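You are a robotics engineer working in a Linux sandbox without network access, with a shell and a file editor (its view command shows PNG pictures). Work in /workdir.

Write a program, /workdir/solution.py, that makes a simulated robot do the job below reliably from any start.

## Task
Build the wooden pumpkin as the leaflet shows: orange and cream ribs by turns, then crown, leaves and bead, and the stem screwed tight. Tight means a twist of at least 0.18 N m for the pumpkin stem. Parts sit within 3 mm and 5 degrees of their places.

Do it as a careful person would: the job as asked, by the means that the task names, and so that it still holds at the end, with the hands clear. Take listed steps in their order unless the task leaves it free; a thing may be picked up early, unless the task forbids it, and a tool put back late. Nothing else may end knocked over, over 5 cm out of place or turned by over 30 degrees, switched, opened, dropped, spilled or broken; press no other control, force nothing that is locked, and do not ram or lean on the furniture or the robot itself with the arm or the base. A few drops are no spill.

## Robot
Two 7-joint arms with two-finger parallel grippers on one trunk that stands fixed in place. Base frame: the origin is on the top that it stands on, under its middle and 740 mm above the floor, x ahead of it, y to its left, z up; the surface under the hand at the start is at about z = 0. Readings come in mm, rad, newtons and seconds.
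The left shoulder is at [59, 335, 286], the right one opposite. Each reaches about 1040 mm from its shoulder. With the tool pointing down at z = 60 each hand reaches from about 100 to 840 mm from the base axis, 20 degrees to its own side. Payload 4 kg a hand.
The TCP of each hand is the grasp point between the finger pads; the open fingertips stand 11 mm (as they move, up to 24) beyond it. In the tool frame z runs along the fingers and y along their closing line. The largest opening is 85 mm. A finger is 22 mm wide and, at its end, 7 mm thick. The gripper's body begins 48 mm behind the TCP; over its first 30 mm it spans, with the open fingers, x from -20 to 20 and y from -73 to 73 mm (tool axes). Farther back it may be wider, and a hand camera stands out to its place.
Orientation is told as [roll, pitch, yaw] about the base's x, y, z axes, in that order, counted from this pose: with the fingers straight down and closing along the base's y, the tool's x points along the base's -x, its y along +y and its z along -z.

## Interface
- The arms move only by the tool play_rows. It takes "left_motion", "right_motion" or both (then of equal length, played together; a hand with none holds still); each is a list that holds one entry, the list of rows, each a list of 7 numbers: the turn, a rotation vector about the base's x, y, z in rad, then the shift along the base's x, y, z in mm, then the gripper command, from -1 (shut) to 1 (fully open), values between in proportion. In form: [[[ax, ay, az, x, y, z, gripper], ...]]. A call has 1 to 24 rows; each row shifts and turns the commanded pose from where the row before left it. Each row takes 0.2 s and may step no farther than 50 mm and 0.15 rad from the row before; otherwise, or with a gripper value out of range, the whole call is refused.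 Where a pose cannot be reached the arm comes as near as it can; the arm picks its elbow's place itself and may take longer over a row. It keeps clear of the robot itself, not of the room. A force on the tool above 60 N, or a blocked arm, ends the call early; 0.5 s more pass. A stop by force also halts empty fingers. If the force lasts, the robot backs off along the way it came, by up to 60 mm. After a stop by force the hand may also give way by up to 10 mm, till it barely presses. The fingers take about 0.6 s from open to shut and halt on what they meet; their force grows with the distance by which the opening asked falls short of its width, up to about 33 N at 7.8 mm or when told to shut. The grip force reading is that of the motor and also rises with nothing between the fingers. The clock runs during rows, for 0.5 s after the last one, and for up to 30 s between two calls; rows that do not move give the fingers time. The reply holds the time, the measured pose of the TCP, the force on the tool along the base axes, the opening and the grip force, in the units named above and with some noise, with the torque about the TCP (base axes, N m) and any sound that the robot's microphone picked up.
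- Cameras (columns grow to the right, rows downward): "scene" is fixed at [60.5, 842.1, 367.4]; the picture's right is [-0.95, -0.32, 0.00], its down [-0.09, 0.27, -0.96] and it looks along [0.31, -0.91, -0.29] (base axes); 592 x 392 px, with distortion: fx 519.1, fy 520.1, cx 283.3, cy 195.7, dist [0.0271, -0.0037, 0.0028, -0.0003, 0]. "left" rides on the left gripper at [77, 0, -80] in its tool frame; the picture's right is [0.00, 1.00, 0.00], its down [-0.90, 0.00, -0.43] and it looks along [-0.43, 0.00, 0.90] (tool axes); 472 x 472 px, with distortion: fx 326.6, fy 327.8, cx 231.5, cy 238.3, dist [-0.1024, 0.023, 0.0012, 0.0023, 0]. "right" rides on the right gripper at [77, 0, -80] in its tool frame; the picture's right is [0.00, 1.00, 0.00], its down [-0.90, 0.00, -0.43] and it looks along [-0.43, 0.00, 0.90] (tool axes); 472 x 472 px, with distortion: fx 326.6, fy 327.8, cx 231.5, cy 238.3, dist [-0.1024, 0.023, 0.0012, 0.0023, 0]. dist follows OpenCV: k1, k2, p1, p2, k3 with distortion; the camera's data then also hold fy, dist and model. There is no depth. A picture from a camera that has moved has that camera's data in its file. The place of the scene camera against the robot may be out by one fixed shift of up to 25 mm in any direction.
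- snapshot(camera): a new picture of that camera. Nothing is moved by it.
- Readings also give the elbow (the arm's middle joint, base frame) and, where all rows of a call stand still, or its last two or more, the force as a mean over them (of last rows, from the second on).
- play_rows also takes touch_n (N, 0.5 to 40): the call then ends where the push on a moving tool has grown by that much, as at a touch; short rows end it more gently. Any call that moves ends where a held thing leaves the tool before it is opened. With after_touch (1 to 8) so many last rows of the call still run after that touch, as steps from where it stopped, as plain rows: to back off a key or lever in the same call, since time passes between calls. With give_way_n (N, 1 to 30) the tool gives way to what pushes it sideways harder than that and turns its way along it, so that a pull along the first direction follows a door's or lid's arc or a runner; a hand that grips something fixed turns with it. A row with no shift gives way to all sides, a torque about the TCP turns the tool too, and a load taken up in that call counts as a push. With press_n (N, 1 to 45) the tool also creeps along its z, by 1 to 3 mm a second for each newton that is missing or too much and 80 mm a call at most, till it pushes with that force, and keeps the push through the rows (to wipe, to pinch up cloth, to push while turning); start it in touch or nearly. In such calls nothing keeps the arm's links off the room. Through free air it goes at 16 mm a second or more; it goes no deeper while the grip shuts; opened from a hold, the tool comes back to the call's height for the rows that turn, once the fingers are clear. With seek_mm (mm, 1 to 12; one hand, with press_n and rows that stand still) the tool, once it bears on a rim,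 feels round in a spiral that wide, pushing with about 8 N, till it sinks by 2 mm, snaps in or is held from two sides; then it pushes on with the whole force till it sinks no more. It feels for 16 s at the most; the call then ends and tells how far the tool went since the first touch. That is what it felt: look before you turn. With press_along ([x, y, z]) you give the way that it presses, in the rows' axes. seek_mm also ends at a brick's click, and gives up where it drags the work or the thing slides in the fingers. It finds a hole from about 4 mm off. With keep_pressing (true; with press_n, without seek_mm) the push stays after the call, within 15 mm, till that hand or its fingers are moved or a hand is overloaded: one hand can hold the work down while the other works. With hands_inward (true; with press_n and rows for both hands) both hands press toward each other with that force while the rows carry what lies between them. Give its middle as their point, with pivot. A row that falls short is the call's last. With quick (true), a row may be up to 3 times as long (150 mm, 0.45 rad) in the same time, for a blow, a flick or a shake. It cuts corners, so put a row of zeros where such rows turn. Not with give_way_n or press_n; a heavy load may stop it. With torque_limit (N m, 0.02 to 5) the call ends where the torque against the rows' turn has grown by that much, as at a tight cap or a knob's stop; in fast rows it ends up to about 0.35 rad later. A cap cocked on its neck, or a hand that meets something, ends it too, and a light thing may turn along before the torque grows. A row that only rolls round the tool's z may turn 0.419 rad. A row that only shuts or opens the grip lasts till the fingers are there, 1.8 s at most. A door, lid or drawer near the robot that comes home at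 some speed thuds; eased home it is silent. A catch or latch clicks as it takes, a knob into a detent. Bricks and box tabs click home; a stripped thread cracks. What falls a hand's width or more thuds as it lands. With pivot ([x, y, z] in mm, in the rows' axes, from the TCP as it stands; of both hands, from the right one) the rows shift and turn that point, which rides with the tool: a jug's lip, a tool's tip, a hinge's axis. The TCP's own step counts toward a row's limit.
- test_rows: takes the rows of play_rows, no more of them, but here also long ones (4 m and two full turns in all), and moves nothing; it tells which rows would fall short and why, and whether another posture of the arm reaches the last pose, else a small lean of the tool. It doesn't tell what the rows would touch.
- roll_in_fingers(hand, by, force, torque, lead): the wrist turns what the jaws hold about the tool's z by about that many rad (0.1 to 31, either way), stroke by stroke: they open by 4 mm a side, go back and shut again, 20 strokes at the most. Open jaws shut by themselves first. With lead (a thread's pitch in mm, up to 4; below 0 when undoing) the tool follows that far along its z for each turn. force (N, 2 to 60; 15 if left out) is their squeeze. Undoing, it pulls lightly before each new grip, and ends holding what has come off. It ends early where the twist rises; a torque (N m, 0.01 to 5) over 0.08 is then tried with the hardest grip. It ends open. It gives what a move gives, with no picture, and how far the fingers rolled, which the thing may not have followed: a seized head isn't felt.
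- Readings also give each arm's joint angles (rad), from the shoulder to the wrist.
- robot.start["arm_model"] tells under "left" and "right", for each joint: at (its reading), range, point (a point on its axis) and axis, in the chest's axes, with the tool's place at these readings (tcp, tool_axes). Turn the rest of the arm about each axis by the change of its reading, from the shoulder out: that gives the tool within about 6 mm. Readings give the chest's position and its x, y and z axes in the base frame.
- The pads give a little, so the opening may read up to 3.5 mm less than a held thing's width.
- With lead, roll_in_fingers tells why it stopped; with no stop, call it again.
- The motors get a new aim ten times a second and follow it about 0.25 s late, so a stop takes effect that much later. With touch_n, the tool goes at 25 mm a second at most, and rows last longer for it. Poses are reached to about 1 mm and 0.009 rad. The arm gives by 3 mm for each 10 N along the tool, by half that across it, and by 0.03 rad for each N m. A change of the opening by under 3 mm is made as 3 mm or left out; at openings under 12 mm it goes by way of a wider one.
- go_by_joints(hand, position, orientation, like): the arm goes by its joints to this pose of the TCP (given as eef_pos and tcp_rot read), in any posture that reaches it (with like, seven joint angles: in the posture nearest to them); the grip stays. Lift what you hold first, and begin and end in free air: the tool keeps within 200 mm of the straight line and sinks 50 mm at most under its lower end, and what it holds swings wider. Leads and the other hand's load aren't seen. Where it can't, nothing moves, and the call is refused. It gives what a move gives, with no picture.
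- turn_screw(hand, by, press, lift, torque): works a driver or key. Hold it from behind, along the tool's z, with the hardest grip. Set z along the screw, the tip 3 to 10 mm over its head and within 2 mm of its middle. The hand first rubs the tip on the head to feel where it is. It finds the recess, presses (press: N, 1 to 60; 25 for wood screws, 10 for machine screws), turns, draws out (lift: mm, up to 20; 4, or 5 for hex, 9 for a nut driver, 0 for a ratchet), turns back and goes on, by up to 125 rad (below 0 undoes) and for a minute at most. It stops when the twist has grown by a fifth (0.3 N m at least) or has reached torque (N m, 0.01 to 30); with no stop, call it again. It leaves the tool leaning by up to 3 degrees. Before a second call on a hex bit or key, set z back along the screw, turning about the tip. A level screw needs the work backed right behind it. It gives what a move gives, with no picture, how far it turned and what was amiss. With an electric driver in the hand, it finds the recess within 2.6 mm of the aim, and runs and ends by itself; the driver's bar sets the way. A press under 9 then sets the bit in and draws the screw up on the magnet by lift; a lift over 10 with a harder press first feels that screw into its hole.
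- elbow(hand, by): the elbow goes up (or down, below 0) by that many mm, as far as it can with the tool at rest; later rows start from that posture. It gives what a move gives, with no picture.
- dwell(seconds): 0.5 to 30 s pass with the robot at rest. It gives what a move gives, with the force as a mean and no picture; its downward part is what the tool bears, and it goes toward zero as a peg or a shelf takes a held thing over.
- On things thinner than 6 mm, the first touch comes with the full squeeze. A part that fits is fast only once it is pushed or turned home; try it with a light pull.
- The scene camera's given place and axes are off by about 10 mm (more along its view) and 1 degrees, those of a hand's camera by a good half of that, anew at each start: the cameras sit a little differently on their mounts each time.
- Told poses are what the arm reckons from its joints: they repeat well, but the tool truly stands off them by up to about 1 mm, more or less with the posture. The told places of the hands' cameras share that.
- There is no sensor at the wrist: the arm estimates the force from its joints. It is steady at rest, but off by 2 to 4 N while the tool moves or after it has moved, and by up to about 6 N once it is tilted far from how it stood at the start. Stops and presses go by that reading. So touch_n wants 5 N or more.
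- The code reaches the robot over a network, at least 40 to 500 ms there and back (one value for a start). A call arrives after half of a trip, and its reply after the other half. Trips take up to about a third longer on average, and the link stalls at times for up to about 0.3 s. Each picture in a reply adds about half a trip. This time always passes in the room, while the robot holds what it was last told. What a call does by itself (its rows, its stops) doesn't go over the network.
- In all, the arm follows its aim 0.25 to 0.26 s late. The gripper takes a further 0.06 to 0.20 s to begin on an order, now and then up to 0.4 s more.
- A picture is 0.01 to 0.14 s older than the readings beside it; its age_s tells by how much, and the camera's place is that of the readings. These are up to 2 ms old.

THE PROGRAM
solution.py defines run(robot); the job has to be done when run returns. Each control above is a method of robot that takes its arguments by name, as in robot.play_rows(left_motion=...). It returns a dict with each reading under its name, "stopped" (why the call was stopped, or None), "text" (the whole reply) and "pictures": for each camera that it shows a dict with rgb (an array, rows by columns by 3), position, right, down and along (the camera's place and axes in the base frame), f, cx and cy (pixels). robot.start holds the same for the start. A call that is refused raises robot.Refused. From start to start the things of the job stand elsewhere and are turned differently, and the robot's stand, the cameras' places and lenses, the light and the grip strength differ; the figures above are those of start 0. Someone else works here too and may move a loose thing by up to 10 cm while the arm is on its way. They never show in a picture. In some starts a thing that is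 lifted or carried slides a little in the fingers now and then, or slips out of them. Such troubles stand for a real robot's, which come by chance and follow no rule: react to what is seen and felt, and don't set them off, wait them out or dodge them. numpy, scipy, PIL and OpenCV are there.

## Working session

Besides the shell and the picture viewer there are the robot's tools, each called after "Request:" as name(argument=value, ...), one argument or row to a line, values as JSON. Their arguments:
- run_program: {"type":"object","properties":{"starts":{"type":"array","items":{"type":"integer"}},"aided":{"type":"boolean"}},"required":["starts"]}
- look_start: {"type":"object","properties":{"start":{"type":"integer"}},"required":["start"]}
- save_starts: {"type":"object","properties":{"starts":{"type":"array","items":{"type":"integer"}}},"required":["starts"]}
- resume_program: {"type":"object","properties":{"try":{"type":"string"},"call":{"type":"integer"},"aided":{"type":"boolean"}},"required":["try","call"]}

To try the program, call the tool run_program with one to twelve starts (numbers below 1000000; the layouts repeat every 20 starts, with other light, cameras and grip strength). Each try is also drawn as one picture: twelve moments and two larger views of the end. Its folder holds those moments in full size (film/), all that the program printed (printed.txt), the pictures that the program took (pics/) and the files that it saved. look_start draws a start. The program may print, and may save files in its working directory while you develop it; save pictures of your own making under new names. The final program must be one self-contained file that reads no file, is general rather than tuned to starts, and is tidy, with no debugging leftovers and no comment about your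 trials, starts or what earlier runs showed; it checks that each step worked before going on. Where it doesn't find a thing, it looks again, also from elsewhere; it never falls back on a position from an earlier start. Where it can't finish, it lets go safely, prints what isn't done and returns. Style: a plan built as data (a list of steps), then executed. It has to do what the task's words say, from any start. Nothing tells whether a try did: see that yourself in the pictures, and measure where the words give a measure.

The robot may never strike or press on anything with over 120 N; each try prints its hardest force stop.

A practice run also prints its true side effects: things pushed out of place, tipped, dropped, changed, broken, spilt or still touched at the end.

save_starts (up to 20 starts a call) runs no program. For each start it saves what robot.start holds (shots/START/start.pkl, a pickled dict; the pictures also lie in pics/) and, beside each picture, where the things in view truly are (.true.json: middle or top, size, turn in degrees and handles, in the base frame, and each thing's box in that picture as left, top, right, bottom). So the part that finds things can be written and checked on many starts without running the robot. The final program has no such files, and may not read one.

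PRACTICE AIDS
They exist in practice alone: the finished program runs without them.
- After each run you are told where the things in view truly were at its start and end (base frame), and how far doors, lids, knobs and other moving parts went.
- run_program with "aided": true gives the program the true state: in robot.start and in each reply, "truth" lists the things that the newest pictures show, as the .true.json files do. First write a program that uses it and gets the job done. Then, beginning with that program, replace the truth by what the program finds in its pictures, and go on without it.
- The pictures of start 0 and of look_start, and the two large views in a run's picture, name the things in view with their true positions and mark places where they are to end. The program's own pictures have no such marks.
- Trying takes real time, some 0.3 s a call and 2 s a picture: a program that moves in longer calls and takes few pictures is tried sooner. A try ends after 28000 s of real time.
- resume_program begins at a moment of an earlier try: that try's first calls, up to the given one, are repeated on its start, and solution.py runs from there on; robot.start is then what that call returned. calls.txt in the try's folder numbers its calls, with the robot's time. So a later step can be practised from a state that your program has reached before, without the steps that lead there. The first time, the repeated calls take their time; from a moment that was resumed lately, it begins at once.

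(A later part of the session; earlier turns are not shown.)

```bash
cd /workdir; cat src/j_handling.py src/k_fitting.py
```

```text
# ------------------------------------------------------------------ choosing how to bring a part to its place

class Spot:
    """A place for a part: on the bench (support None), on a thing, or in the air for the taker's move."""

    def __init__(self, place, support=None, cost=0.0, taker=None):
        self.place, self.support, self.cost, self.taker = place, support, cost, taker
        self.pose = place if support is None else support.pose @ place


Move = namedtuple("Move", "hand grasp goal cost")
STAND_OFF = shift(z=-85)


def way_out(thing, pose, support, tool):
    """The tool's poses as it draws a part from its place out into free air."""
    if support is None:
        return [tool, shift(z=12) @ tool, shift(z=12) @ tool @ shift(z=-40)]
    if thing.shape is RIB:
        return [tool, shift(z=14) @ tool, shift(*pose[:3, :3] @ [20, 0, 44]) @ tool]
    return [tool, shift(z=max(ROD_TOP - pose[2, 3], 0) + 30) @ tool]


def room_at(shop, hand, thing, grasp, spot):
    """The clearance for taking a part from this spot, or for leaving it there."""
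    around, load = shop.around(hand, family(shop, thing)), carry(inv(grasp.pose), thing.shape.points)
    on_rod = spot.support is shop.base and thing.shape is not RIB
    tool = shift(z=12 * on_rod) @ spot.pose @ grasp.pose
    if spot.taker:
        return room_to_hand_over(shop, hand, thing, tool, load, spot)
    room = room_along(shop, hand, [tool, tool @ STAND_OFF], grasp.opening, around)
    if room > 0:
        way = way_out(thing, spot.pose, spot.support, tool)
        room = min(room, room_along(shop, hand, way, grasp.width, around),
                   room_along(shop, hand, way[-1:], grasp.width, around, load))
    return room


def room_to_hand_over(shop, giver, thing, tool, load, spot):
    taker, grasp = spot.taker.hand, spot.taker.grasp
    other_tool, postures = spot.pose @ grasp.pose, giver.arm.inverse(np.array([tool, tool @ STAND_OFF]))[0]
    around = shop.around(taker, [thing], postures[0])
    room = room_along(shop, taker, [other_tool, other_tool @ STAND_OFF], grasp.opening, around)
    if room > 0:
        around = shop.around(giver, [thing], taker.arm.inverse(other_tool[None])[0][0])
        room = min(room, room_along(shop, giver, [tool, tool @ STAND_OFF], 42, around),
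                   room_along(shop, giver, [tool], 42, shop.around(giver, [thing]), load))
    return room


def choose_move(shop, thing, start, goals, holds, onward=bool):
    """The easiest move from a spot (None: the part is in the hand) to any goal from which onward finds a way."""
    options, places = [], np.array([goal.pose for goal in goals]).reshape(-1, 1, 4, 4)
    for hand, grasps in holds:
        grasps = [grasp for grasp in grasps if grasp.fits or not any(goal.support is shop.base for goal in goals)]
        tools = np.array([grasp.pose for grasp in grasps]).reshape(-1, 4, 4)
        costs, joints = np.array([grasp.cost + 0.7 * (hand is not shop.working) for grasp in grasps]), hand.posture[None]
        if start and grasps:
            efforts, joints = effort(hand, start.pose @ tools)
            costs += efforts + 0.3 * effort(hand, start.pose @ tools @ STAND_OFF)[0]
        usable = np.nonzero(np.isfinite(costs))[0]
        if len(usable) and goals:
            efforts, there = effort(hand, (places @ tools[usable]).reshape(-1, 4, 4))
            total = (efforts.reshape(len(goals), -1) + costs[usable] + np.array([[goal.cost] for goal in goals])
                     + 0.2 * joint_way(there.reshape(len(goals), -1, 7), joints[usable] if start else joints))
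            options += [(total[k, n], hand, grasps[usable[n]], goals[k]) for k, n in np.argwhere(np.isfinite(total))]
    room_to_take, checks, best = {}, 0, None
    for cost, hand, grasp, goal in sorted(options, key=lambda option: option[0]):
        if best and cost >= best.cost - 0.3 or checks > (60 if best else 600):
            break
        if (hand, id(grasp)) not in room_to_take:
            room_to_take[hand, id(grasp)] = room_at(shop, hand, thing, grasp, start) if start else 7
        room = room_to_take[hand, id(grasp)]
        if room > 1 and (not best or cost + max(7 - room, 0) < best.cost) and onward(goal):
            room, checks = min(room, room_at(shop, hand, thing, grasp, goal)), checks + 1
            if room > 1 and (not best or cost + max(7 - room, 0) < best.cost):
                best = Move(hand, grasp, goal, cost + max(7 - room, 0))
    return best


def free_stops(shop, thing):
    """Spots on the bench with room around them, between the things that stand on it."""
    standing = [other.middle for other in shop.things.values() if other.support is None and other.place is not None]
    hull = cv2.convexHull(np.float32([point[:2] for point in standing + [hand.arm.shoulder for hand in shop.hands]]))
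    points = np.array([(x, y, 5.0) for x in range(-100, 700, 50) for y in range(-600, 601, 50)
                       if cv2.pointPolygonTest(hull, (x, y), False) > 0])
    obstacles = shop.room.placed([thing]) + shop.room.fixed
    room = shop.room.distance(points, obstacles, 200) - norm(thing.shape.high - thing.shape.middle)
    costs = np.maximum(130 - room, 0) / 30 + norm(points[:, :2] - (380, 0), axis=1) / 200
    return [Spot(flat(*points[k, :2], radians(yaw)) @ resting, cost=costs[k])
            for k in np.argsort(costs)[:25] if room[k] > 25 for yaw in range(0, 360, 30) for resting in thing.restings]


def meetings(thing, taker):
    """Spots in the air in front of the robot, for passing a part to the hand that makes this move."""
    poses = np.array([flat(x, y, radians(yaw), 330) @ turn(x=radians(tilt)) @ turn(y=radians(lean)) @ shift(*-thing.shape.middle)
                      for x, y in ((380, 0), (380, 130), (380, -130), (280, 0)) for yaw in range(0, 360, 30)
                      for tilt in (-50, -35, 35, 50) for lean in (0, -25, 25)])
    costs = effort(taker.hand, poses @ taker.grasp.pose)[0] + effort(taker.hand, poses @ taker.grasp.pose @ STAND_OFF)[0]
    return [Spot(pose, cost=cost, taker=taker) for pose, cost in zip(poses, costs) if np.isfinite(cost)]


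def holds_of(shop, thing, start):
    if start is None:
        return [(thing.support, [thing.support.grasp._replace(pose=inv(thing.place))])]
    return [(hand, thing.grasps) for hand in shop.hands]


def last_move(shop, thing, start, goals):
    """A move that takes a part to one of its goals; a rib that is taken by its edges goes by way of the other hand."""
    holds = holds_of(shop, thing, start)
    move = choose_move(shop, thing, start, goals, holds)
    if move or thing.shape is not RIB or start and start.support:
        return move
    moves = []
    for giver, grasps in holds:
        if taker := choose_move(shop, thing, None, goals, [(shop.other(giver), thing.grasps)]):
            by_edges = [grasp for grasp in grasps if not grasp.fits]
            moves.append(choose_move(shop, thing, start, meetings(thing, taker), [(giver, by_edges)]))
    return min(filter(None, moves), key=lambda either: either.cost, default=None)


def next_move(shop, thing, goals):
    """The next move toward a part's goals: straight there if it can be, else by one or two stops on the bench."""
    stops = free_stops(shop, thing)

    @lru_cache(maxsize=None)
    def first_move(start, stops_left):
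        if not stops_left:
            return last_move(shop, thing, start, goals)
        return choose_move(shop, thing, start, stops, holds_of(shop, thing, start),
                           lambda stop: first_move(stop, stops_left - 1))

    here = None if thing.support in shop.hands else Spot(thing.place, thing.support)
    if move := first_move(here, 0) or first_move(here, 1) or first_move(here, 2):
        return move
    raise Failed(f"no hand has a way to move the {thing.name}")


# ------------------------------------------------------------------ taking, passing and fitting parts

def take(shop, thing, move):
    """Takes a part from the bench, its rack or the other hand."""
    hand, grasp, support = move.hand, move.grasp, thing.support
    giver = support if support in shop.hands else None
    hand.grip(grasp.opening)
    travel(shop, hand, thing.pose @ grasp.pose @ STAND_OFF)
    if not giver:
        measure(shop, support or thing, hand.look())
    tool = thing.pose @ grasp.pose
    hand.glide(tool @ shift(z=-32))
    if hand.move(tool, step=5, touch_n=9) and apart(hand.pose, tool) > 4:
        raise Lost(thing)
    hand.grip(0)
    log("   gripped", hand.width, grasp.width, hand.force)
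    if abs(hand.width - grasp.width) > 4:
        hand.grip(grasp.opening)
        raise Lost(thing)
    pose, place = thing.pose, inv(hand.pose) @ thing.pose
    closing = turn(*np.cross(place[:3, :3] @ grasp.pose[:3, 1], (0, 1, 0)))
    place = shift(y=-(closing @ place @ grasp.pose)[1, 3]) @ closing @ place
    thing.put(place, hand)
    hand.load, hand.grasp = thing, grasp
    if giver:
        let_go(shop, giver)
    else:
        way = way_out(thing, pose, support, hand.aim)
        hand.glide(way[1], step=5)
        hand.glide(way[-1])


def let_go(shop, hand):
    hand.grip(min(hand.width + 10, 85))
    hand.load = None
    hand.glide(hand.aim @ STAND_OFF)


def know_hold(shop, hand, view):
    if not check_hold(shop, hand, view):
        look_from_side(shop, hand)
        check_hold(shop, hand, hand.look())


def pass_on(shop, thing, move):
    travel(shop, move.hand, move.goal.pose @ inv(thing.place))
    know_hold(shop, move.hand, move.hand.look())
    take(shop, thing, move.goal.taker)


def set_down(shop, thing, move):
    hand, pose = move.hand, move.goal.pose
    travel(shop, hand, way_out(thing, pose, None, pose @ inv(thing.place))[-1])
    know_hold(shop, hand, hand.look())
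    hand.glide(shift(z=8) @ pose @ inv(thing.place), step=10)
    hand.move(shift(z=-10) @ hand.aim, step=2, touch_n=6)
    thing.put(pose)
    let_go(shop, hand)
    measure(shop, thing, hand.look())


def height_over(thing, seat):
    return (inv(seat) @ thing.pose)[2, 3]


def steer(hand, tip, goal):
    """Brings a point of the load over a goal. The joints stick, so it goes by what they read."""
    for _ in range(4):
        error = (goal - carry(hand.load.pose, tip))[:2]
        if norm(error) < 0.4:
            break
        hand.glide(shift(*error * (0.9 if norm(error) > 1 else 0.7)) @ hand.aim)


def sink(hand, seat, height, force=7):
    """Lowers the load to a height over its seat, or till it is held up. Tells whether it got there."""
    stopped = hand.move(shift(z=height - 3.5 - height_over(hand.load, seat)) @ hand.aim, step=2, touch_n=force)
    log("      sink to", height, (inv(seat) @ hand.load.pose)[:3, 3], hand.force, bool(stopped))
    if stopped and hand.width < 2:
        raise Failed(stopped)
    return height_over(hand.load, seat) < height


def feel_in(hand, seat, tip, height, probes):
    """Tries to sink the load with its tip at one offset after the other."""
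    for offset in probes:
        steer(hand, tip, carry(seat, tip + np.append(offset, 0)))
        if sink(hand, seat, height):
            return True
        hand.glide(shift(z=2.5) @ hand.aim, step=2.5)
    return False


PROBES = np.vstack([(0, 0), circle(1.4, 6), circle(2.7, 10)])
LOWER_TAB, UPPER_TAB = 8.7, 5.0


def hover(shop, thing, move, entry):
    """Holds a part just over the pumpkin and measures both from there. Gives the part's seat."""
    hand = move.hand
    hand.glide(shift(z=entry + 6) @ shop.base.pose @ move.goal.place @ inv(thing.place), step=10)
    view = hand.look()
    measure(shop, shop.base, view)
    check_hold(shop, hand, view)
    seat = shop.base.pose @ move.goal.place
    hand.glide(shift(z=entry + 3) @ seat @ inv(thing.place), step=2)
    return seat


def enter_rib(shop, thing, move, probes):
    hand, seat = move.hand, hover(shop, thing, move, LOWER_TAB)
    return (feel_in(hand, seat, RIB_TABS[1], LOWER_TAB - 2, probes)
            and (sink(hand, seat, 1.5) or feel_in(hand, seat, RIB_TABS[0], 2, np.vstack([(0, 0), probes]))))


def enter_rod(shop, thing, move, probes):
    entry = ROD_TOP - move.goal.place[2, 3]
    hand, seat = move.hand, hover(shop, thing, move, entry)
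    if thing.shape is STEM:
        return feel_in(hand, seat, np.zeros(3), entry - 2, probes)
    return feel_in(hand, seat, np.zeros(3), entry - 6, probes) and sink(hand, seat, 11.5 if thing.shape is CROWN else 2, 12)


def fit_part(shop, thing, move):
    """Brings the held part to its place on the pumpkin and leaves it there."""
    hand, enter = move.hand, enter_rib if thing.shape is RIB else enter_rod

    def way_in():
        seat = shop.base.pose @ move.goal.place
        return way_out(thing, seat, shop.base, seat @ inv(thing.place))

    travel(shop, hand, way_in()[-1])
    view = hand.look()
    measure(shop, shop.base, view)
    know_hold(shop, hand, view)
    if not enter(shop, thing, move, PROBES[:7]):
        hand.glide(*way_in()[1:], step=6)
        look_from_side(shop, hand)
        if not enter(shop, thing, move, PROBES):
            hand.glide(*way_in()[1:], step=6)
            raise Failed(f"the {thing.name} does not go in")
    if thing.shape is STEM:
        screw_tight(shop, hand)
    thing.put(move.goal.place, shop.base)
    let_go(shop, hand)
    view = hand.look()
    measure(shop, shop.base, view)
    fit = fit_pose([view], thing.shape, thing.pose, (1, 1, 3, 0.03, 0.03, 0.03), in_the_way(shop, thing))
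    log("   seated", round(fit.share, 2), fit.count, (inv(thing.pose) @ fit.pose)[:3, 3], 1000 * turn_between(thing.pose, fit.pose), true_offset(shop, None, thing.pose, thing))


def screw_tight(shop, hand):
    checkpoint(shop, "stem on rod")
    for _ in range(2):
        hand.note(shop.robot.roll_in_fingers(hand=hand.side, by=31, force=20, torque=0.25, lead=1.25))
        log(hand.reply["text"])
    hand.aim = hand.pose


def bring(shop, thing, places):
    """Brings a part to one of its places on the pumpkin, by as many moves as it takes."""
    while thing.support is not shop.base:
        move = next_move(shop, thing, [Spot(place, shop.base) for place in places])
        log(thing.name, move.hand.side, "cost", round(move.cost, 2), "to", "hand" if move.goal.taker else "base" if move.goal.support else move.goal.place[:3, 3], "call", shop.robot.n, "t", shop.robot.last["time"], "cpu", round(time.process_time()))
        if move.hand.load is None:
            take(shop, thing, move)
        (pass_on if move.goal.taker else fit_part if move.goal.support else set_down)(shop, thing, move)
        checkpoint(shop, thing.name)
```

```bash
cd /workdir; for f in dev/spy.py dev/stub.py dev/w1.py dev/mock.py dev/k4.py dev/off.py dev/state.py dev/build.sh dev/layouts.py; do echo "#### $f"; cat $f; done
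```

```text
#### dev/spy.py


# ---- dev only
import pickle, time
np.set_printoptions(precision=2, suppress=True, linewidth=200)
class Spy:
    def __init__(s, robot):
        s._r = robot; s.start = robot.start; s.Refused = robot.Refused; s.shots = []; s.calls = []; s.states = {}; s.n = 0; s.truth = robot.start.get('truth'); s.last = robot.start
        s.shots += [dict(cam=c, pic=p, truth=s.truth, n=0, read={k: v for k, v in robot.start.items() if k != 'pictures'}) for c, p in robot.start.get('pictures', {}).items()]
    def __getattr__(s, name):
        def call(**k):
            r = getattr(s._r, name)(**k); s.n += 1
            if name == 'snapshot':
                s.truth = r.get('truth')
                s.shots.append(dict(cam=k['camera'], pic=r['pictures'][k['camera']], truth=s.truth, n=s.n, read={k: v for k, v in s.last.items() if k not in ('pictures', 'arm_model')}))
            elif name != 'test_rows':
                s.last = r; s.calls.append((s.n, name, k, {a: b for a, b in r.items() if a not in ('pictures', 'text')}))
                if r.get('stopped') and 'as much as was asked' not in r['stopped']: log(f'   [{s.n}] {name} STOPPED:', r['stopped'][:300])
                if 'sound' in r['text'] or 'heard' in r['text']: log(f'   [{s.n}] SOUND', [l for l in r['text'].split('\n') if 'sound' in l or 'heard' in l])
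            return r
        return call
    def save(s):
        pickle.dump(s.calls, open('calls.pkl', 'wb'))
        pickle.dump(s.shots, open('shots.pkl', 'wb'))

def dev_state(shop):
    L = lambda a: None if a is None else np.asarray(a).tolist()
    return dict(things={n: (L(t.place), None if t.support is None else getattr(t.support, 'name', None) or t.support.side) for n, t in shop.things.items()},
                hands={h.side: (L(h.aim), h.opening, L(h.mounting), h.calibrated, L(h.rest), L(h.camera), h.load and h.load.name, h.grasp and [L(h.grasp.pose), *h.grasp[1:]]) for h in shop.hands},
                wall=L(shop.room.wall), working=shop.working.side, start={k: shop.robot.start[k] for k in ('arm_model', 'chest position')},
                extra={k: L(v) for k, v in vars(shop).items() if k in ('top',)})
def checkpoint(shop, name=''):
    shop.robot.states[shop.robot.n] = dev_state(shop); pickle.dump(shop.robot.states, open('states.pkl', 'wb'))
    log('checkpoint', shop.robot.n, name, 't', shop.robot.last.get('time'))
def log(*a):
    with open('log.txt', 'a') as f: print(*a, file=f)
def resumed_shop(robot, n, st):
    robot.n = n; r = robot.start = dict(robot.start); r.update(st['start']); r.update(robot._r.dwell(seconds=0.5)); robot.n += 1; r.update(st['start'])
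    r['pictures'] = {s: dict(rgb=np.zeros((4, 4, 3)), right=[1, 0, 0], down=[0, 1, 0], along=[0, 0, 1], position=[0, 0, 0], f=1, cx=0, cy=0) for s in ('left', 'right')}
    shop = Shop(robot); A = lambda a: None if a is None else np.array(a)
    by = {**shop.things, **{h.side: h for h in shop.hands}, None: None}
    for n, (p, s) in st['things'].items(): shop.things[n].put(A(p), by[s])
    for h in shop.hands:
        a, h.opening, m, h.calibrated, r, c, l, g = st['hands'][h.side]; h.grasp = g and Grasp(A(g[0]), *g[1:]); h.aim, h.mounting, h.rest, h.camera, h.load = A(a), A(m), A(r), A(c), by[l]
    shop.room.wall = A(st['wall']); shop.working = by[st['working']]
    for k, v in st.get('extra', {}).items(): setattr(shop, k, A(v))
    return shop
#### dev/stub.py


# ---- dev only: coarse poses from the truth
def truth_poses(T):
    out = {}
    for col in ('orange', 'cream'):
        r = [t for t in T if t['name'] == col + ' rib' and t['foot_top_z'][0] == 5 and t['tilt'] == 0]
        if len(r) == 5: out[col + ' rack'] = flat(*np.mean([t['centre'][:2] for t in r], 0), radians(r[0]['yaw'])) @ shift(-58)
    for t in T:
        P = flat(*t['centre'][:2], radians(t['yaw'])); n = t['name']
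        if n == 'pumpkin base': out['base'] = P
        if n == 'crown disc': out['crown'] = P
        if n == 'wooden bead': out['bead'] = P
        if n == 'large leaf': out['large leaf'] = P @ shift(-26.5)
        if n == 'small leaf': out['small leaf'] = P @ shift(-18.5)
        if n == 'leaflet': out['leaflet'] = P @ turn(z=np.pi / 2) @ shift(-96.5)
        if n == 'pumpkin stem': out['stem'] = P @ turn(z=-np.pi / 2) @ shift(z=13) @ turn(y=radians(94)) @ shift(z=-22.5)
    return out

def first_look(shop):
    views = []
    for hand in shop.hands:
        outward = np.sign(hand.arm.shoulder[1])
        hand.move(shift(z=50) @ hand.aim, step=30)
        post = flat(320, outward * 270, outward * radians(30), 430) @ DOWN
        hand.swing_to(post)
    for hand in shop.hands:
        outward = np.sign(hand.arm.shoulder[1])
        for yaw in range(20, 360, 70):
            pose = flat(350, outward * 170, outward * radians(yaw), 440) @ turn(y=radians(-8)) @ DOWN
            hand.follow([hand.posture, hand.arm.inverse(pose[None])[0][0]])
            views.append(hand.look())
        hand.follow([hand.posture, hand.arm.inverse((flat(320, outward * 270, outward * np.pi, 430) @ DOWN)[None])[0][0]])
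    return views

def truth_survey(shop):
    first_look(shop)
    th = {}
    for s in shop.robot.shots:
        for t in s['truth']: th[(t['name'], tuple(np.round(np.array(t['centre'][:2]) / 1)))] = t
    P = truth_poses(list(th.values()))
    for n, p in P.items(): shop.things[n].put(p)
    u = P['orange rack'][:3, 1]; mid = (P['orange rack'][:3, 3] + P['cream rack'][:3, 3]) / 2
    shop.room.wall = np.append(u, u @ mid + 470)
    print('not found', [n for n, t in shop.things.items() if t.place is None])
    choose_rests(shop)
#### dev/w1.py


TRUE_NAMES = {'crown': 'crown disc', 'bead': 'wooden bead', 'stem': 'pumpkin stem', 'base': 'pumpkin base'}
def true_offset(shop, hand, pose, thing=None):
    thing = thing or hand.load
    middle = carry(pose, thing.shape.middle)
    tr = min([t for t in shop.robot.truth if t['name'] == TRUE_NAMES.get(thing.name, thing.name.rstrip(' 12345'))], key=lambda t: norm(t['centre'] - middle), default=None)
    if tr is None: return 'TRUE ?'
    R = np.eye(3) if hand is None else hand.pose[:3, :3].T
    return f"TRUE {R @ (tr['centre'] - middle)} tilt {tr['tilt']} (mine {np.degrees(np.arccos(min(1, pose[2, 2]))):.1f}) yaw {tr['yaw']} (mine {np.degrees(yaw_of(pose)):.1f})"


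def free_slots(shop, colour):
    taken = {round(yaw_of(t.place) / SLOT_ANGLE) % 10: t.colour for t in shop.room.on(shop.base) if t.shape is RIB}
    return [turn(z=k * SLOT_ANGLE) for k in range(10) if k not in taken and all((c == colour) == ((k - j) % 2 == 0) for j, c in taken.items())]


def work(shop, skip=()):
    T = shop.things
    steps = [(f'{c} rib {n}', lambda c=c: free_slots(shop, c)) for c in ('orange', 'cream') for n in range(1, 6)]
    first = lambda: next((t.place for t in shop.room.on(shop.base) if t.colour == 'orange'), np.eye(4))
    steps += [('crown', lambda: [flat(0, 0, radians(a), 134) for a in range(0, 360, 15)]),
              ('large leaf', lambda: [first() @ flat(0, 0, radians(200 + 72 * k), 146) for k in range(5)]),
              ('small leaf', lambda: [T['large leaf'].place @ flat(0, 0, radians(130), 8)]),
              ('bead', lambda: [flat(0, 0, radians(a), 162) for a in range(0, 360, 15)]),
              ('stem', lambda: [flat(0, 0, radians(a), 176) for a in range(0, 360, 15)])]
    for name, places in steps:
        if name in skip: continue
        bring(shop, T[name], places())


def run(robot):
    robot = Spy(robot)
    try:
        if 'STATE' in globals():
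            shop = resumed_shop(robot, STATE_N, STATE)
        else:
            shop = Shop(robot)
            truth_survey(shop)
            if shop.things['leaflet'].pose is None:
                u = shop.room.wall[:3]; mid = (shop.things['orange rack'].pose[:3, 3] + shop.things['cream rack'].pose[:3, 3]) / 2
                shop.things['leaflet'].put(flat(*(mid + 190 * u)[:2], np.arctan2(u[1], u[0])))
            for hand in shop.hands[::-1]:
                calibrate(shop, hand)
                log('   mounting', hand.mounting[:3, 3])
            checkpoint(shop, 'calibrated')
        work(shop)
    except Failed as e:
        print('FAILED', e, robot.n); log('FAILED', e, robot.n)
        robot.dwell(seconds=3)
    finally:
        robot.save()
#### dev/mock.py
exec(open('dev/off.py').read())
def load_layout(s):
    d=pickle.load(open(f'/workdir/shots/{s}/start.pkl','rb')); th={}
    for c in ['scene','left','right']:
        for t in json.load(open(f'/workdir/shots/{s}/pics/000_{c}.true.json'))['things']: th[(t['name'],tuple(t['centre']))]=t
    return d,list(th.values())
exec(open('dev/w1.py').read())
LOG=[]
def log(*a): LOG.append(' '.join(map(str,a)))
def checkpoint(*a): pass
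class R:
    Refused=KeyError; n=0; last={'time':0}
    def __init__(s,d): s.start=d
def play(self,poses,**o):
    if len(poses): self.aim=self.pose=poses[-1]; self.robot.last['time']+=0.2*len(poses)+0.7
    self.width=self.opening if self.opening else getattr(self,'gw',6)
Hand.play=play; Hand.twisted=False; Hand.look=lambda s:None; Hand.wait=lambda s:None
measure=lambda *a:None; check_hold=lambda *a:True; screw_tight=lambda *a:None; true_offset=lambda *a:''
_take=take
def take(shop,thing,move): move.hand.gw=move.grasp.width; _take(shop,thing,move)
def fit_pose(v,s,p,*a): return Fit(p,1,100)
def mock_shop(s):
    d,T=load_layout(s); shop=Shop(R(d)); P=truth_poses(T)
    if 'orange rack' not in P: P['orange rack']=P['cream rack']@shift(581)@turn(z=np.pi)
    if 'cream rack' not in P: P['cream rack']=P['orange rack']@shift(581)@turn(z=np.pi)
    for n,p in P.items(): shop.things[n].put(p)
    u=P['orange rack'][:3,1]; mid=(P['orange rack'][:3,3]+P['cream rack'][:3,3])/2
    shop.room.wall=np.append(u,u@mid+470)
    if 'leaflet' not in P: shop.things['leaflet'].put(flat(*(mid+190*u)[:2],np.arctan2(u[1],u[0])))
    choose_rests(shop)
    for h in shop.hands: h.aim=h.pose=h.arm.forward(h.rest[None])[0][0]
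    return shop,[n for n,t in shop.things.items() if t.place is None]
if __name__=='__main__':
  for s in map(int,sys.argv[1:]):
    LOG.clear(); shop,miss=mock_shop(s); t0=time.time()
    if 'large leaf' in miss: miss.append('small leaf')
    try: work(shop,miss); res='ok'
    except Failed as e: res='FAILED '+str(e)
    L=[l.split(' call')[0] for l in LOG if ' cost ' in l]
    print(s,res,'missing',miss,round(time.time()-t0),'s sim',round(shop.robot.last['time']),'|',' '.join(l.replace('orange rib ','o').replace('cream rib ','c').replace(' left cost ','L').replace(' right cost ','R').replace(' to base','').replace(' to ','>').replace(' leaf','') for l in L),flush=True)
#### dev/k4.py
__name__='x'; exec(open('dev/mock.py').read())
import re,textwrap
src=open('src/e_arm.py').read(); body=src[src.index('    def clearance'):src.index('def joint_way')]
exec(textwrap.dedent(body).replace('return np.min([room','global WHY; WHY=np.array([room.min() for room in rooms]).round(); return np.min([room')); Room.clearance=clearance
_fw=free_way
def free_way(arm,a,b,c,*k):
    w=_fw(arm,a,b,c,*k)
    if w is None:
        for j in (a,b): c(j[None]); print('  end',j,arm.forward(j[None])[0][0][:3,3],WHY)
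        c(joint_line(a,b)); print('  line',WHY)
    return w
_nm=next_move
def next_move(shop,thing,goals):
    try: return _nm(shop,thing,goals)
    except Failed:
        print('  at',thing.middle,'base',shop.base.middle)
        for nm,spots in (('start',[Spot(thing.place,thing.support)]),('goal',goals)):
            for h in shop.hands:
                best=[]
                for sp in spots[:5]:
                    for g in thing.grasps:
                        if not g.fits: continue
                        global WHY; WHY=None; r=room_at(shop,h,thing,g,sp); best.append((r if WHY is not None and r!=-1 else -999,str(WHY),round(g.cost,1)))
                best.sort(reverse=True); print('  ',nm,h.side,np.degrees(yaw_of(spots[0].pose)).round(),best[:2],sum(b[0]>1 for b in best))
        raise
for s in map(int,sys.argv[1:]):
    shop,miss=mock_shop(s); print('==',s)
    if 'large leaf' in miss: miss.append('small leaf')
    try: work(shop,miss)
    except Failed as e: print(e)
#### dev/off.py
import glob,pickle,sys,time,json
for f in sorted(glob.glob('/workdir/src/*.py')): exec(compile(open(f).read(),f,'exec'))
exec(open('/workdir/dev/stub.py').read())
np.set_printoptions(precision=2, suppress=True, linewidth=200)
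def load(run): return pickle.load(open(f'/workdir/runs/{run}/shots.pkl','rb'))
def tool_of(s):
    r=s['read']; P=shift(*r[s['cam']+'_eef_pos']); P[:3,:3]=Rotation.from_euler('xyz',r[s['cam']+'_tcp_rot']).as_matrix()@DOWN[:3,:3]; return P
def mount(t,deg): return nudge(np.r_[t,radians(deg)])
def crop(view,point,half=50,scale=4,draw=()):
    c=view.pixels(np.array([point],float))[0]; x0,y0=c-half
    M=np.array([[scale,0,-x0*scale],[0,scale,-y0*scale]])
    im=cv2.warpAffine(view.rgb[...,::-1].astype(np.uint8),M,(2*half*scale,)*2,flags=cv2.INTER_CUBIC)
    for shape,pose,*o in draw:
        p,_,_=visible_edges(view,shape,pose,o[0] if o else [])
        for u in (view.pixels(carry(pose,p))-(x0,y0))*scale: cv2.circle(im,tuple(np.round(u).astype(int)),1,(255,255,0),-1)
    return im
def tile(ims,cols):
    ims=list(ims)
    while len(ims)%cols: ims.append(ims[0]*0)
    return np.vstack([np.hstack(ims[i:i+cols]) for i in range(0,len(ims),cols)])
M0={'left':mount([1.38,2.16,8.42],[-.22,.47,-.01]),'right':mount([-3.48,.47,6.52],[.42,-.06,-.37])}
def named(run): return {s['name']:View(s['pic'],M0.get(s['cam'],np.eye(4))) for s in load(run)}
def ortho(v,P,xr,yr,z,res,gain=1.5,step=10,outline=None):
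    X,Y=np.meshgrid(np.arange(*xr,res),np.arange(yr[1],yr[0],-res)); im=v.sample(v.rgb,v.pixels(carry(P,np.stack([X,Y,0*X+z],-1))))
    im=np.ascontiguousarray(np.clip(im[...,::-1]*gain,0,255).astype(np.uint8))
    for a in range(int(np.ceil(xr[0]/step))*step,int(xr[1]),step):
        x=int(round((a-xr[0])/res)); im[:,x]=im[:,x]*.75+50; cv2.putText(im,str(a),(x+1,10),0,.35,(255,255,255))
    for b in range(int(np.floor(yr[0]/step))*step+step,int(yr[1]),step):
        y=int(round((yr[1]-b)/res)); im[y]=im[y]*.75+50; cv2.putText(im,str(b),(1,y-1),0,.35,(255,255,255))
    if outline is not None: cv2.polylines(im,[np.round(np.c_[outline[:,0]-xr[0],yr[1]-outline[:,1]]/res).astype(np.int32)],True,(255,255,0),1)
    return im
#### dev/state.py
import pickle,sys,numpy as np
def plain(o):
    if isinstance(o,dict): return {k:plain(v) for k,v in o.items()}
    if isinstance(o,(list,tuple)): return [plain(v) for v in o]
    if isinstance(o,(np.ndarray,np.generic)): return o.tolist()
    return o
st=pickle.load(open(f'/workdir/runs/{sys.argv[1]}/states.pkl','rb'))[int(sys.argv[2])]
open('/workdir/dev/_state.py','w').write(f'\nSTATE_N={sys.argv[2]}\nSTATE={plain(st)!r}\n')
#### dev/build.sh
cd /workdir; cat src/*.py "$@" > solution.py
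#### dev/layouts.py
import json,pickle
def load_layout(s):
    d=pickle.load(open(f'/workdir/shots/{s}/start.pkl','rb')); th={}
    for c in ['scene','left','right']:
        for t in json.load(open(f'/workdir/shots/{s}/pics/000_{c}.true.json'))['things']: th[(t['name'],tuple(t['centre']))]=t
    return d,list(th.values())
def truth_poses(T):
    out={}
    for col in ('orange','cream'):
        r=[t for t in T if t['name']==col+' rib' and t['foot_top_z'][0]==5 and t['tilt']==0]
        if len(r)==5: out[col]=flat(*np.mean([t['centre'][:2] for t in r],0),radians(r[0]['yaw']))@shift(-58)
    for t in T:
        P=flat(*t['centre'][:2],radians(t['yaw'])); n=t['name']
        if n=='pumpkin base': out['base']=P
        if n=='crown disc': out['crown']=P
        if n=='wooden bead': out['bead']=P
        if n=='large leaf': out['large leaf']=P@shift(-26.5)
        if n=='small leaf': out['small leaf']=P@shift(-18.5)
        if n=='leaflet': out['leaflet']=P@turn(z=np.pi/2)@shift(-96.5)
        if n=='pumpkin stem': out['stem']=P@turn(z=-np.pi/2)@shift(z=13)@turn(y=radians(94))@shift(z=-22.5)
    return out
```

```bash
cd /workdir; sh dev/build.sh dev/spy.py dev/stub.py dev/w1.py; python -c "import ast;ast.parse(open('solution.py').read())"; export OMP_NUM_THREADS=1; nohup python dev/mock.py 6 19 8 12 15 > /tmp/mock1.txt 2>&1 &
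```

```text
(no output)
```

Request:
run_program(
  starts=[0,2,3,7],
  aided=true,
)

```text
start 0: the program ran to its end; ended at 834 s after 533 calls; force stops 0; side effects: none; picture: runs/015_start0/film.png
truly, at the start (base frame, mm): pumpkin base middle [251.0, -18.0, 92.0], turned 150.0 degrees; orange rib middle [216.0, 282.0, 69.0], turned -90.0 degrees; orange rib middle [258.0, 282.0, 69.0], turned -90.0 degrees; orange rib middle [300.0, 282.0, 69.0], turned -90.0 degrees; orange rib middle [342.0, 282.0, 69.0], turned -90.0 degrees; orange rib middle [384.0, 282.0, 69.0], turned -90.0 degrees; cream rib middle [216.0, -183.0, 69.0], turned 90.0 degrees; cream rib middle [258.0, -183.0, 69.0], turned 90.0 degrees; cream rib middle [300.0, -183.0, 69.0], turned 90.0 degrees; cream rib middle [342.0, -183.0, 69.0], turned 90.0 degrees; cream rib middle [384.0, -183.0, 69.0], turned 90.0 degrees; crown disc middle [521.0, 295.0, 6.0], turned -165.0 degrees; large leaf middle [394.0, 387.0, 4.0], turned -164.0 degrees; small leaf middle [345.0, -400.0, 4.0], turned -70.0 degrees; pumpkin stem middle [400.0, -477.0, 12.0], turned -122.0 degrees; leaflet middle [625.0, -23.0, 133.0], turned -88.0 degrees
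truly, at the end (base frame, mm): pumpkin base middle [251.0, -18.0, 92.0], turned 150.0 degrees; orange rib middle [194.0, -24.0, 79.0], turned -174.0 degrees; orange rib middle [293.0, 21.0, 79.0], turned 42.0 degrees; orange rib middle [239.0, -74.0, 79.0], turned -102.0 degrees; orange rib middle [377.0, -28.0, 3.0], turned -112.0 degrees; orange rib middle [226.0, 34.0, 79.0], turned 117.0 degrees; cream rib middle [208.0, -57.0, 79.0], turned -137.0 degrees; cream rib middle [274.0, -70.0, 79.0], turned -65.0 degrees; cream rib middle [262.0, 38.0, 79.0], turned 78.0 degrees; cream rib middle [201.0, 10.0, 79.0], turned 151.0 degrees; cream rib middle [307.0, -11.0, 79.0], turned 6.0 degrees; crown disc middle [557.0, 360.0, 6.0], turned -136.0 degrees; large leaf middle [394.0, 387.0, 4.0], turned -164.0 degrees; small leaf middle [345.0, -400.0, 4.0], turned -70.0 degrees; wooden bead middle [262.0, -276.0, 7.0], turned -12.0 degrees; leaflet middle [625.0, -23.0, 133.0], turned -88.0 degrees
not found []
FAILED the crown is not where it was 532

start 2: the program ran to its end; ended at 980 s after 514 calls; force stops 0; side effects: pk leaf small is still touched; picture: runs/015_start2/film.png
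truly, at the start (base frame, mm): pumpkin base middle [358.0, 114.0, 92.0], turned 7.0 degrees; orange rib middle [216.0, 282.0, 69.0], turned -90.0 degrees; orange rib middle [258.0, 282.0, 69.0], turned -90.0 degrees; orange rib middle [300.0, 282.0, 69.0], turned -90.0 degrees; orange rib middle [342.0, 282.0, 69.0], turned -90.0 degrees; orange rib middle [384.0, 282.0, 69.0], turned -90.0 degrees; cream rib middle [216.0, -183.0, 69.0], turned 90.0 degrees; cream rib middle [258.0, -183.0, 69.0], turned 90.0 degrees; cream rib middle [300.0, -183.0, 69.0], turned 90.0 degrees; cream rib middle [342.0, -183.0, 69.0], turned 90.0 degrees; cream rib middle [384.0, -183.0, 69.0], turned 90.0 degrees; crown disc middle [113.0, 138.0, 6.0], turned -140.0 degrees; large leaf middle [386.0, 417.0, 4.0], turned -120.0 degrees; small leaf middle [224.0, -383.0, 4.0], turned 34.0 degrees; wooden bead middle [241.0, -306.0, 7.0], turned 165.0 degrees; pumpkin stem middle [407.0, -345.0, 12.0], turned 85.0 degrees
truly, at the end (base frame, mm): pumpkin base middle [358.0, 114.0, 92.0], turned 7.0 degrees; orange rib middle [316.0, 75.0, 79.0], turned -137.0 degrees; orange rib middle [369.0, 170.0, 79.0], turned 79.0 degrees; orange rib middle [414.0, 120.0, 79.0], turned 7.0 degrees; orange rib middle [382.0, 63.0, 79.0], turned -65.0 degrees; orange rib middle [308.0, 142.0, 79.0], turned 151.0 degrees; cream rib middle [400.0, 153.0, 79.0], turned 43.0 degrees; cream rib middle [334.0, 166.0, 79.0], turned 115.0 degrees; cream rib middle [407.0, 86.0, 79.0], turned -29.0 degrees; cream rib middle [347.0, 58.0, 79.0], turned -101.0 degrees; cream rib middle [301.0, 108.0, 79.0], turned -173.0 degrees; crown disc middle [358.0, 114.0, 140.0], turned -171.0 degrees; large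 leaf middle [334.0, 102.0, 150.0], turned -152.0 degrees; small leaf middle [376.0, 106.0, 220.0], turned -25.0 degrees; wooden bead middle [241.0, -306.0, 7.0], turned 165.0 degrees; leaflet middle [623.0, -74.0, 133.0], turned -88.0 degrees
not found ['leaflet']
FAILED the small leaf is not to be seen in the fingers 513

start 3: the program ran to its end; ended at 88 s after 45 calls; force stops 0; side effects: none; picture: runs/015_start3/film.png
truly, at the start (base frame, mm): pumpkin base middle [202.0, -50.0, 92.0], turned -49.0 degrees; orange rib middle [216.0, 182.0, 69.0], turned -90.0 degrees; orange rib middle [258.0, 182.0, 69.0], turned -90.0 degrees; orange rib middle [300.0, 182.0, 69.0], turned -90.0 degrees; orange rib middle [342.0, 182.0, 69.0], turned -90.0 degrees; orange rib middle [384.0, 182.0, 69.0], turned -90.0 degrees; cream rib middle [216.0, -283.0, 69.0], turned 90.0 degrees; cream rib middle [258.0, -283.0, 69.0], turned 90.0 degrees; cream rib middle [300.0, -283.0, 69.0], turned 90.0 degrees; cream rib middle [342.0, -283.0, 69.0], turned 90.0 degrees; cream rib middle [384.0, -283.0, 69.0], turned 90.0 degrees; crown disc middle [107.0, 114.0, 6.0], turned -72.0 degrees; large leaf middle [226.0, 398.0, 4.0], turned 144.0 degrees; small leaf middle [120.0, -552.0, 4.0], turned 29.0 degrees; wooden bead middle [306.0, -422.0, 7.0], turned -71.0 degrees; pumpkin stem middle [283.0, -555.0, 12.0], turned 156.0 degrees
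truly, at the end (base frame, mm): pumpkin base middle [140.0, -101.0, 92.0], turned -45.0 degrees; orange rib middle [216.0, 182.0, 69.0], turned -90.0 degrees; orange rib middle [258.0, 182.0, 69.0], turned -90.0 degrees; orange rib middle [300.0, 182.0, 69.0], turned -90.0 degrees; orange rib middle [342.0, 182.0, 69.0], turned -90.0 degrees; orange rib middle [384.0, 182.0, 69.0], turned -90.0 degrees; cream rib middle [216.0, -283.0, 69.0], turned 90.0 degrees; cream rib middle [258.0, -283.0, 69.0], turned 90.0 degrees; cream rib middle [300.0, -283.0, 69.0], turned 90.0 degrees; cream rib middle [342.0, -283.0, 69.0], turned 90.0 degrees; cream rib middle [384.0, -283.0, 69.0], turned 90.0 degrees; crown disc middle [107.0, 114.0, 6.0], turned -72.0 degrees; large leaf middle [226.0, 398.0, 4.0], turned 144.0 degrees; small leaf middle [120.0, -552.0, 4.0], turned 29.0 degrees; wooden bead middle [306.0, -422.0, 7.0], turned -71.0 degrees; pumpkin stem middle [283.0, -555.0, 12.0], turned 156.0 degrees
not found ['leaflet']
FAILED the base is not where it was 44

start 7: the program ran to its end; ended at 683 s after 491 calls; force stops 0; side effects: pk cream3 is still touched; picture: runs/015_start7/film.png
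truly, at the start (base frame, mm): pumpkin base middle [258.0, -360.0, 92.0], turned 146.0 degrees; orange rib middle [165.0, -142.0, 69.0], turned -45.0 degrees; orange rib middle [195.0, -113.0, 69.0], turned -45.0 degrees; orange rib middle [224.0, -83.0, 69.0], turned -45.0 degrees; orange rib middle [254.0, -53.0, 69.0], turned -45.0 degrees; orange rib middle [284.0, -24.0, 69.0], turned -45.0 degrees; cream rib middle [494.0, -471.0, 69.0], turned 135.0 degrees; cream rib middle [524.0, -442.0, 69.0], turned 135.0 degrees; cream rib middle [553.0, -412.0, 69.0], turned 135.0 degrees; cream rib middle [583.0, -382.0, 69.0], turned 135.0 degrees; cream rib middle [613.0, -352.0, 69.0], turned 135.0 degrees; crown disc middle [-50.0, -176.0, 6.0], turned 94.0 degrees; large leaf middle [149.0, 162.0, 4.0], turned 19.0 degrees; small leaf middle [481.0, -678.0, 4.0], turned -79.0 degrees; wooden bead middle [718.0, -542.0, 7.0], turned 45.0 degrees; pumpkin stem middle [773.0, -450.0, 12.0], turned 158.0 degrees
truly, at the end (base frame, mm): pumpkin base middle [258.0, -360.0, 92.0], turned 146.0 degrees; orange rib middle [274.0, -305.0, 79.0], turned 74.0 degrees; orange rib middle [315.0, -358.0, 79.0], turned 2.0 degrees; orange rib middle [278.0, -414.0, 79.0], turned -70.0 degrees; orange rib middle [213.0, -395.0, 79.0], turned -142.0 degrees; orange rib middle [211.0, -328.0, 79.0], turned 146.0 degrees; cream rib middle [494.0, -471.0, 69.0], turned 135.0 degrees; cream rib middle [524.0, -442.0, 69.0], turned 135.0 degrees; cream rib middle [553.0, -412.0, 69.0], turned 135.0 degrees; cream rib middle [321.0, -401.0, 124.0], turned -34.0 degrees; cream rib middle [303.0, -325.0, 79.0], turned 38.0 degrees; crown disc middle [-50.0, -176.0, 6.0], turned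 94.0 degrees; large leaf middle [149.0, 162.0, 4.0], turned 19.0 degrees; small leaf middle [481.0, -678.0, 4.0], turned -79.0 degrees; wooden bead middle [718.0, -542.0, 7.0], turned 45.0 degrees; pumpkin stem middle [773.0, -450.0, 12.0], turned 158.0 degrees
not found ['leaflet']
FAILED the cream rib 2 does not go in 490
```

```bash
cd /workdir; cat /tmp/mock1.txt; grep -v "checkpoint" runs/015_start2/log.txt | cut -c1-220 | tail -75
```

```text
6 FAILED the right hand has no clear way missing [] 22 s sim 292 | o1L0.6 o2L0.76 o3R0.93 o4R0.27 o5R0.29 c1R2.81 c2R2.47 c3R2.21 c4R2.19 c5R2.52 crownR0.79 largeR6.39
19 FAILED no hand has a way to move the large leaf missing [] 9 s sim 601 | o1L0.8 o2L1.01 o3R1.15 o4R0.68 o5R0.96 c1R2.91 c2R2.72 c3R2.59 c4R2.73 c5R3.23 crownL2.65
8 ok missing [] 13 s sim 1023 | o1L1.32 o2L1.34 o3L1.14 o4L2.61 o5L2.68 c1L0.45 c2L0.48 c3L1.36 c4L1.91 c5R4.17 crownL2.71 largeL0.98 smallL1.76 beadL1.03 stemR5.12>[ 450. -150.    0.] stemR1.77
12 ok missing ['large leaf', 'small leaf'] 9 s sim 1392 | o1L0.83 o2L0.85 o3R1.15 o4R0.58 o5R1.56 c1R0.23 c2R0.42 c3R1.08 c4R1.91 c5L6.77 crownL1.65 beadR2.31 stemR8.05>[ 400. -600.    0.] stemR0.43
15 ok missing ['large leaf', 'small leaf'] 11 s sim 1752 | o1R2.09 o2R0.88 o3R0.41 o4R0.35 o5R0.39 c1R0.91 c2R0.67 c3R0.55 c4R0.53 c5R1.56 crownL8.81 beadR2.27 stemR10.41>[400. -50.   0.] stemR0.31
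      sink to 6.699999999999999 [0.18 1.08 3.58] [1.2 1.9 1.9] False
      sink to 1.5 [-0.06  0.91  0.92] [0.2 1.1 5.8] False
   measure base 0.86 778 [ 0.07 -0.24 -0.47] [-0.03 -2.46 -1.37]
   seated 0.99 98 [-0.53 -0.03  3.92] [ 9.92 14.54  1.55] TRUE [ 0.11  0.76 -0.07] tilt 0 (mine 0.1) yaw -29.0 (mine -29.7)
cream rib 4 right cost 1.5 to base call 316 t 624.2 cpu 21
   measure cream rack 0.84 559 [-0.09 -0.32  0.31] [ 0.52 -1.22  1.11]
   gripped 5.9 6 [ 1.7 -0.7  0.3]
   measure base 0.8 400 [-0.23 -0.46  1.34] [-5.55 -6.42  1.  ]
   hold cream rib 4 0.97 60 [ 1.   -1.08 -0.71] [8.51 0.   8.02] width 5.9 TRUE [0.05 1.43 2.44] tilt 0 (mine 0.6) yaw 114.0 (mine 113.7)
   measure base 0.78 394 [0.16 0.05 0.07] [-0.08  0.83  0.56]
   hold cream rib 4 0.98 61 [ 0.99  0.2  -0.99] [ 0.79 -0.    1.3 ] width 5.9 TRUE [-0.68  1.33  2.5 ] tilt 1 (mine 0.2) yaw 115.0 (mine 114.1)
      sink to 6.699999999999999 [-0.17  0.68  3.02] [0.9 0.8 0. ] False
      sink to 1.5 [-0.1   0.6   0.19] [ 1.1 -0.1  3.5] False
   measure base 0.74 729 [-0.21 -0.21 -0.37] [ 2.45  3.15 -2.3 ]
   seated 0.99 105 [ 0.58 -0.05  1.73] [-3.   -1.95 -0.79] TRUE [ 0.71  0.54 -1.02] tilt 0 (mine 0.2) yaw 115.0 (mine 114.2)
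cream rib 5 right cost 2.16 to base call 339 t 665.0 cpu 23
   measure cream rack 0.83 486 [-0.05 -0.3  -0.07] [ 0.71 -0.85 -0.06]
   gripped 5.9 6 [ 0.6  0.1 -0.1]
   measure base 0.81 447 [ 0.5   0.47 -0.08] [-3.89 -0.01  0.72]
   hold cream rib 5 0.76 47 [ 1.36 -0.64  1.41] [ 3.12  0.   15.88] width 5.9 TRUE [ 1.83  1.19 11.51] tilt 1 (mine 0.4) yaw 42.0 (mine 41.5)
   measure base 0.77 427 [0.06 0.13 0.4 ] [ 0.72 -0.58  0.22]
   hold cream rib 5 0.81 50 [-0.14  0.11 -0.61] [-1.24  0.    3.72] width 5.9 TRUE [ 2.69  1.23 13.5 ] tilt 1 (mine 0.9) yaw 43.0 (mine 41.7)
      sink to 6.699999999999999 [-1.12 -0.14 20.57] [1.2 0.4 0.2] True
      sink to 6.699999999999999 [ 1.46 -0.72 20.78] [ 0.8 -1.1  0.9] True
      sink to 6.699999999999999 [ 0.6   1.01 20.29] [ 0.5 -0.3  0.6] True
      sink to 6.699999999999999 [-0.18  1.04 20.18] [0.4 0.3 1.5] True
      sink to 6.699999999999999 [-0.15  0.79 14.85] [ 3.5  3.7 -4.7] True
      sink to 6.699999999999999 [-0.68 -1.35 18.07] [0.8 0.4 0.1] True
      sink to 6.699999999999999 [ 0.36 -1.03 17.58] [1.1 0.1 0.8] True
   hold cream rib 5 0.88 80 [ 0.61 -0.87 11.  ] [-0.   -9.47 -0.  ] width 5.9 TRUE [1.64 1.5  1.68] tilt 1 (mine 0.9) yaw 43.0 (mine 42.2)
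   measure base 0.78 450 [-0.01 -0.38 -0.19] [-0.15 -0.09  0.32]
   hold cream rib 5 0.86 65 [ 1.33  0.35 -0.74] [ 6.5  -0.   -1.36] width 5.9 TRUE [0.08 0.82 2.34] tilt 1 (mine 0.4) yaw 43.0 (mine 42.2)
      sink to 6.699999999999999 [-0.83  1.4   5.9 ] [-0.2 -1.4  4.9] False
      sink to 1.5 [-0.82  1.22  5.55] [ 0.4 -0.2  1.6] True
      sink to 2 [-0.71  0.95  6.38] [-0.8  0.9  0.5] True
      sink to 2 [-0.59  0.29  5.54] [-0.6 -0.1  0.1] True
      sink to 2 [1.09 0.37 6.59] [-0.3 -0.4  1.2] True
      sink to 2 [1.06 1.49 6.21] [1.5 1.1 0.9] True
      sink to 2 [0.63 1.23 4.71] [ 0.3 -1.   0. ] True
      sink to 2 [-1.82  0.78  0.59] [2.4 2.3 4.7] False
   measure base 0.79 864 [ 0.03  0.32 -0.42] [ 2.56 -0.56  1.98]
   seated 0.93 100 [-0.39 -0.09  3.23] [-10.27  14.22  10.44] TRUE [ 0.52  0.49 -0.85] tilt 0 (mine 0.3) yaw 43.0 (mine 42.4)
crown right cost 0.98 to base call 436 t 823.9 cpu 27
   measure crown 0.88 92 [1.23 0.07 0.  ] [0. 0. 0.]
   gripped 65.7 66 [0.2 0.3 1.1]
   measure base 0.79 754 [-0.34 -0.96  0.  ] [ 0.67  2.92 -3.06]
   hold crown 0.85 82 [ 0.62  0.67 -0.57] [-4.6   3.68 -4.57] width 65.7 TRUE [-0.48 -0.54  0.86] tilt 1 (mine 0.7) yaw -174.0 (mine -173.2)
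   measure base 0.8 694 [0.12 0.23 0.18] [-0.64  0.78  0.83]
   hold crown 0.84 79 [-0.43 -0.32 -0.05] [-0.52  1.19  8.98] width 65.7 TRUE [-0.25 -0.46  0.92] tilt 0 (mine 0.4) yaw -174.0 (mine -174.1)
      sink to 44.0 [ 0.26 -0.03 39.78] [ 0.6  1.  -0.8] False
      sink to 11.5 [-0.45  0.12  8.38] [ 0.3  0.1 -0.4] False
   measure base 0.85 968 [-0.09  0.2  -0.31] [2.53 0.25 0.02]
   seated 0.95 84 [-0.33  0.06 -0.05] [5.86 3.19 0.4 ] TRUE [ 0.62  0.8  -0.44] tilt 0 (mine 0.1) yaw -173.0 (mine -173.7)
large leaf left cost 1.35 to base call 461 t 868.4 cpu 28
   measure large leaf 0.86 96 [-0.24 -0.17  0.  ] [0.   0.   1.06]
   gripped 39.3 39.98225492403697 [0.  0.2 0.3]
   measure base 0.88 804 [1.55 0.75 0.15] [ 2.13 -2.21  7.11]
   hold large leaf 0.86 86 [ 0.02  0.44 -0.49] [ -0.52   8.53 -14.75] width 39.3 TRUE [ 0.43 -0.42  0.04] tilt 1 (mine 0.2) yaw -153.0 (mine -152.9)
   measure base 0.86 746 [-0.14  0.07  0.11] [ 0.75  0.61 -0.46]
   hold large leaf 0.87 87 [-0.06 -0.17 -0.1 ] [ 0.28 -1.53 -1.34] width 39.3 TRUE [-0.16 -0.19  0.58] tilt 1 (mine 0.5) yaw -153.0 (mine -153.3)
      sink to 32.000000000000085 [-0.22  0.33 28.41] [ 0.5  0.4 -1.2] False
      sink to 2 [-0.16  0.5  -0.49] [-0.8  1.   2.4] False
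   measure base 0.86 980 [-0.13 -0.19 -0.04] [-1.86  0.86 -0.44]
   seated 0.89 84 [ 0.19  0.14 -0.59] [12.88 -4.52 11.87] TRUE [ 0.48  0.2  -0.68] tilt 0 (mine 0.1) yaw -153.0 (mine -153.4)
small leaf right cost 4.2 to base call 488 t 920.8 cpu 29
   measure small leaf 0.88 92 [-1.67  0.14  0.  ] [  0.     0.   -12.23]
   gripped 28.7 30.1777034656875 [0.9 0.2 4. ]
   measure base 0.82 826 [-0.67 -0.92 -0.6 ] [-2.11 -0.13 -5.64]
   hold small leaf 0.96 85 [0.08 0.33 0.01] [11.9   2.24 39.77] width 28.7 TRUE [ 1.07 -0.75 -0.52] tilt 0 (mine 0.3) yaw -25.0 (mine -25.4)
   measure base 0.79 767 [-0.22  0.19  0.21] [ 0.11 -0.51 -0.31]
   hold small leaf 0.95 84 [-0.32 -0.25  0.19] [-0.91 -2.49  1.02] width 28.7 TRUE [ 1.28 -0.22 -0.47] tilt 0 (mine 0.2) yaw -23.0 (mine -23.4)
      sink to 24.000000000000085 [ 0.52 -0.34 23.24] [ 0.2 -2.1  5.3] False
      sink to 2 [-3.48  0.36  8.62] [-0.2 -0.3  2.2] True
   hold small leaf 0.24 14 [10.38  0.08 -2.66] [  -0.   -310.48    0.  ] width 28.7 TRUE [-8.04 -0.86 -1.1 ] tilt 47 (mine 17.8) yaw -25.0 (mine -23.8)
FAILED the small leaf is not to be seen in the fingers 513
```

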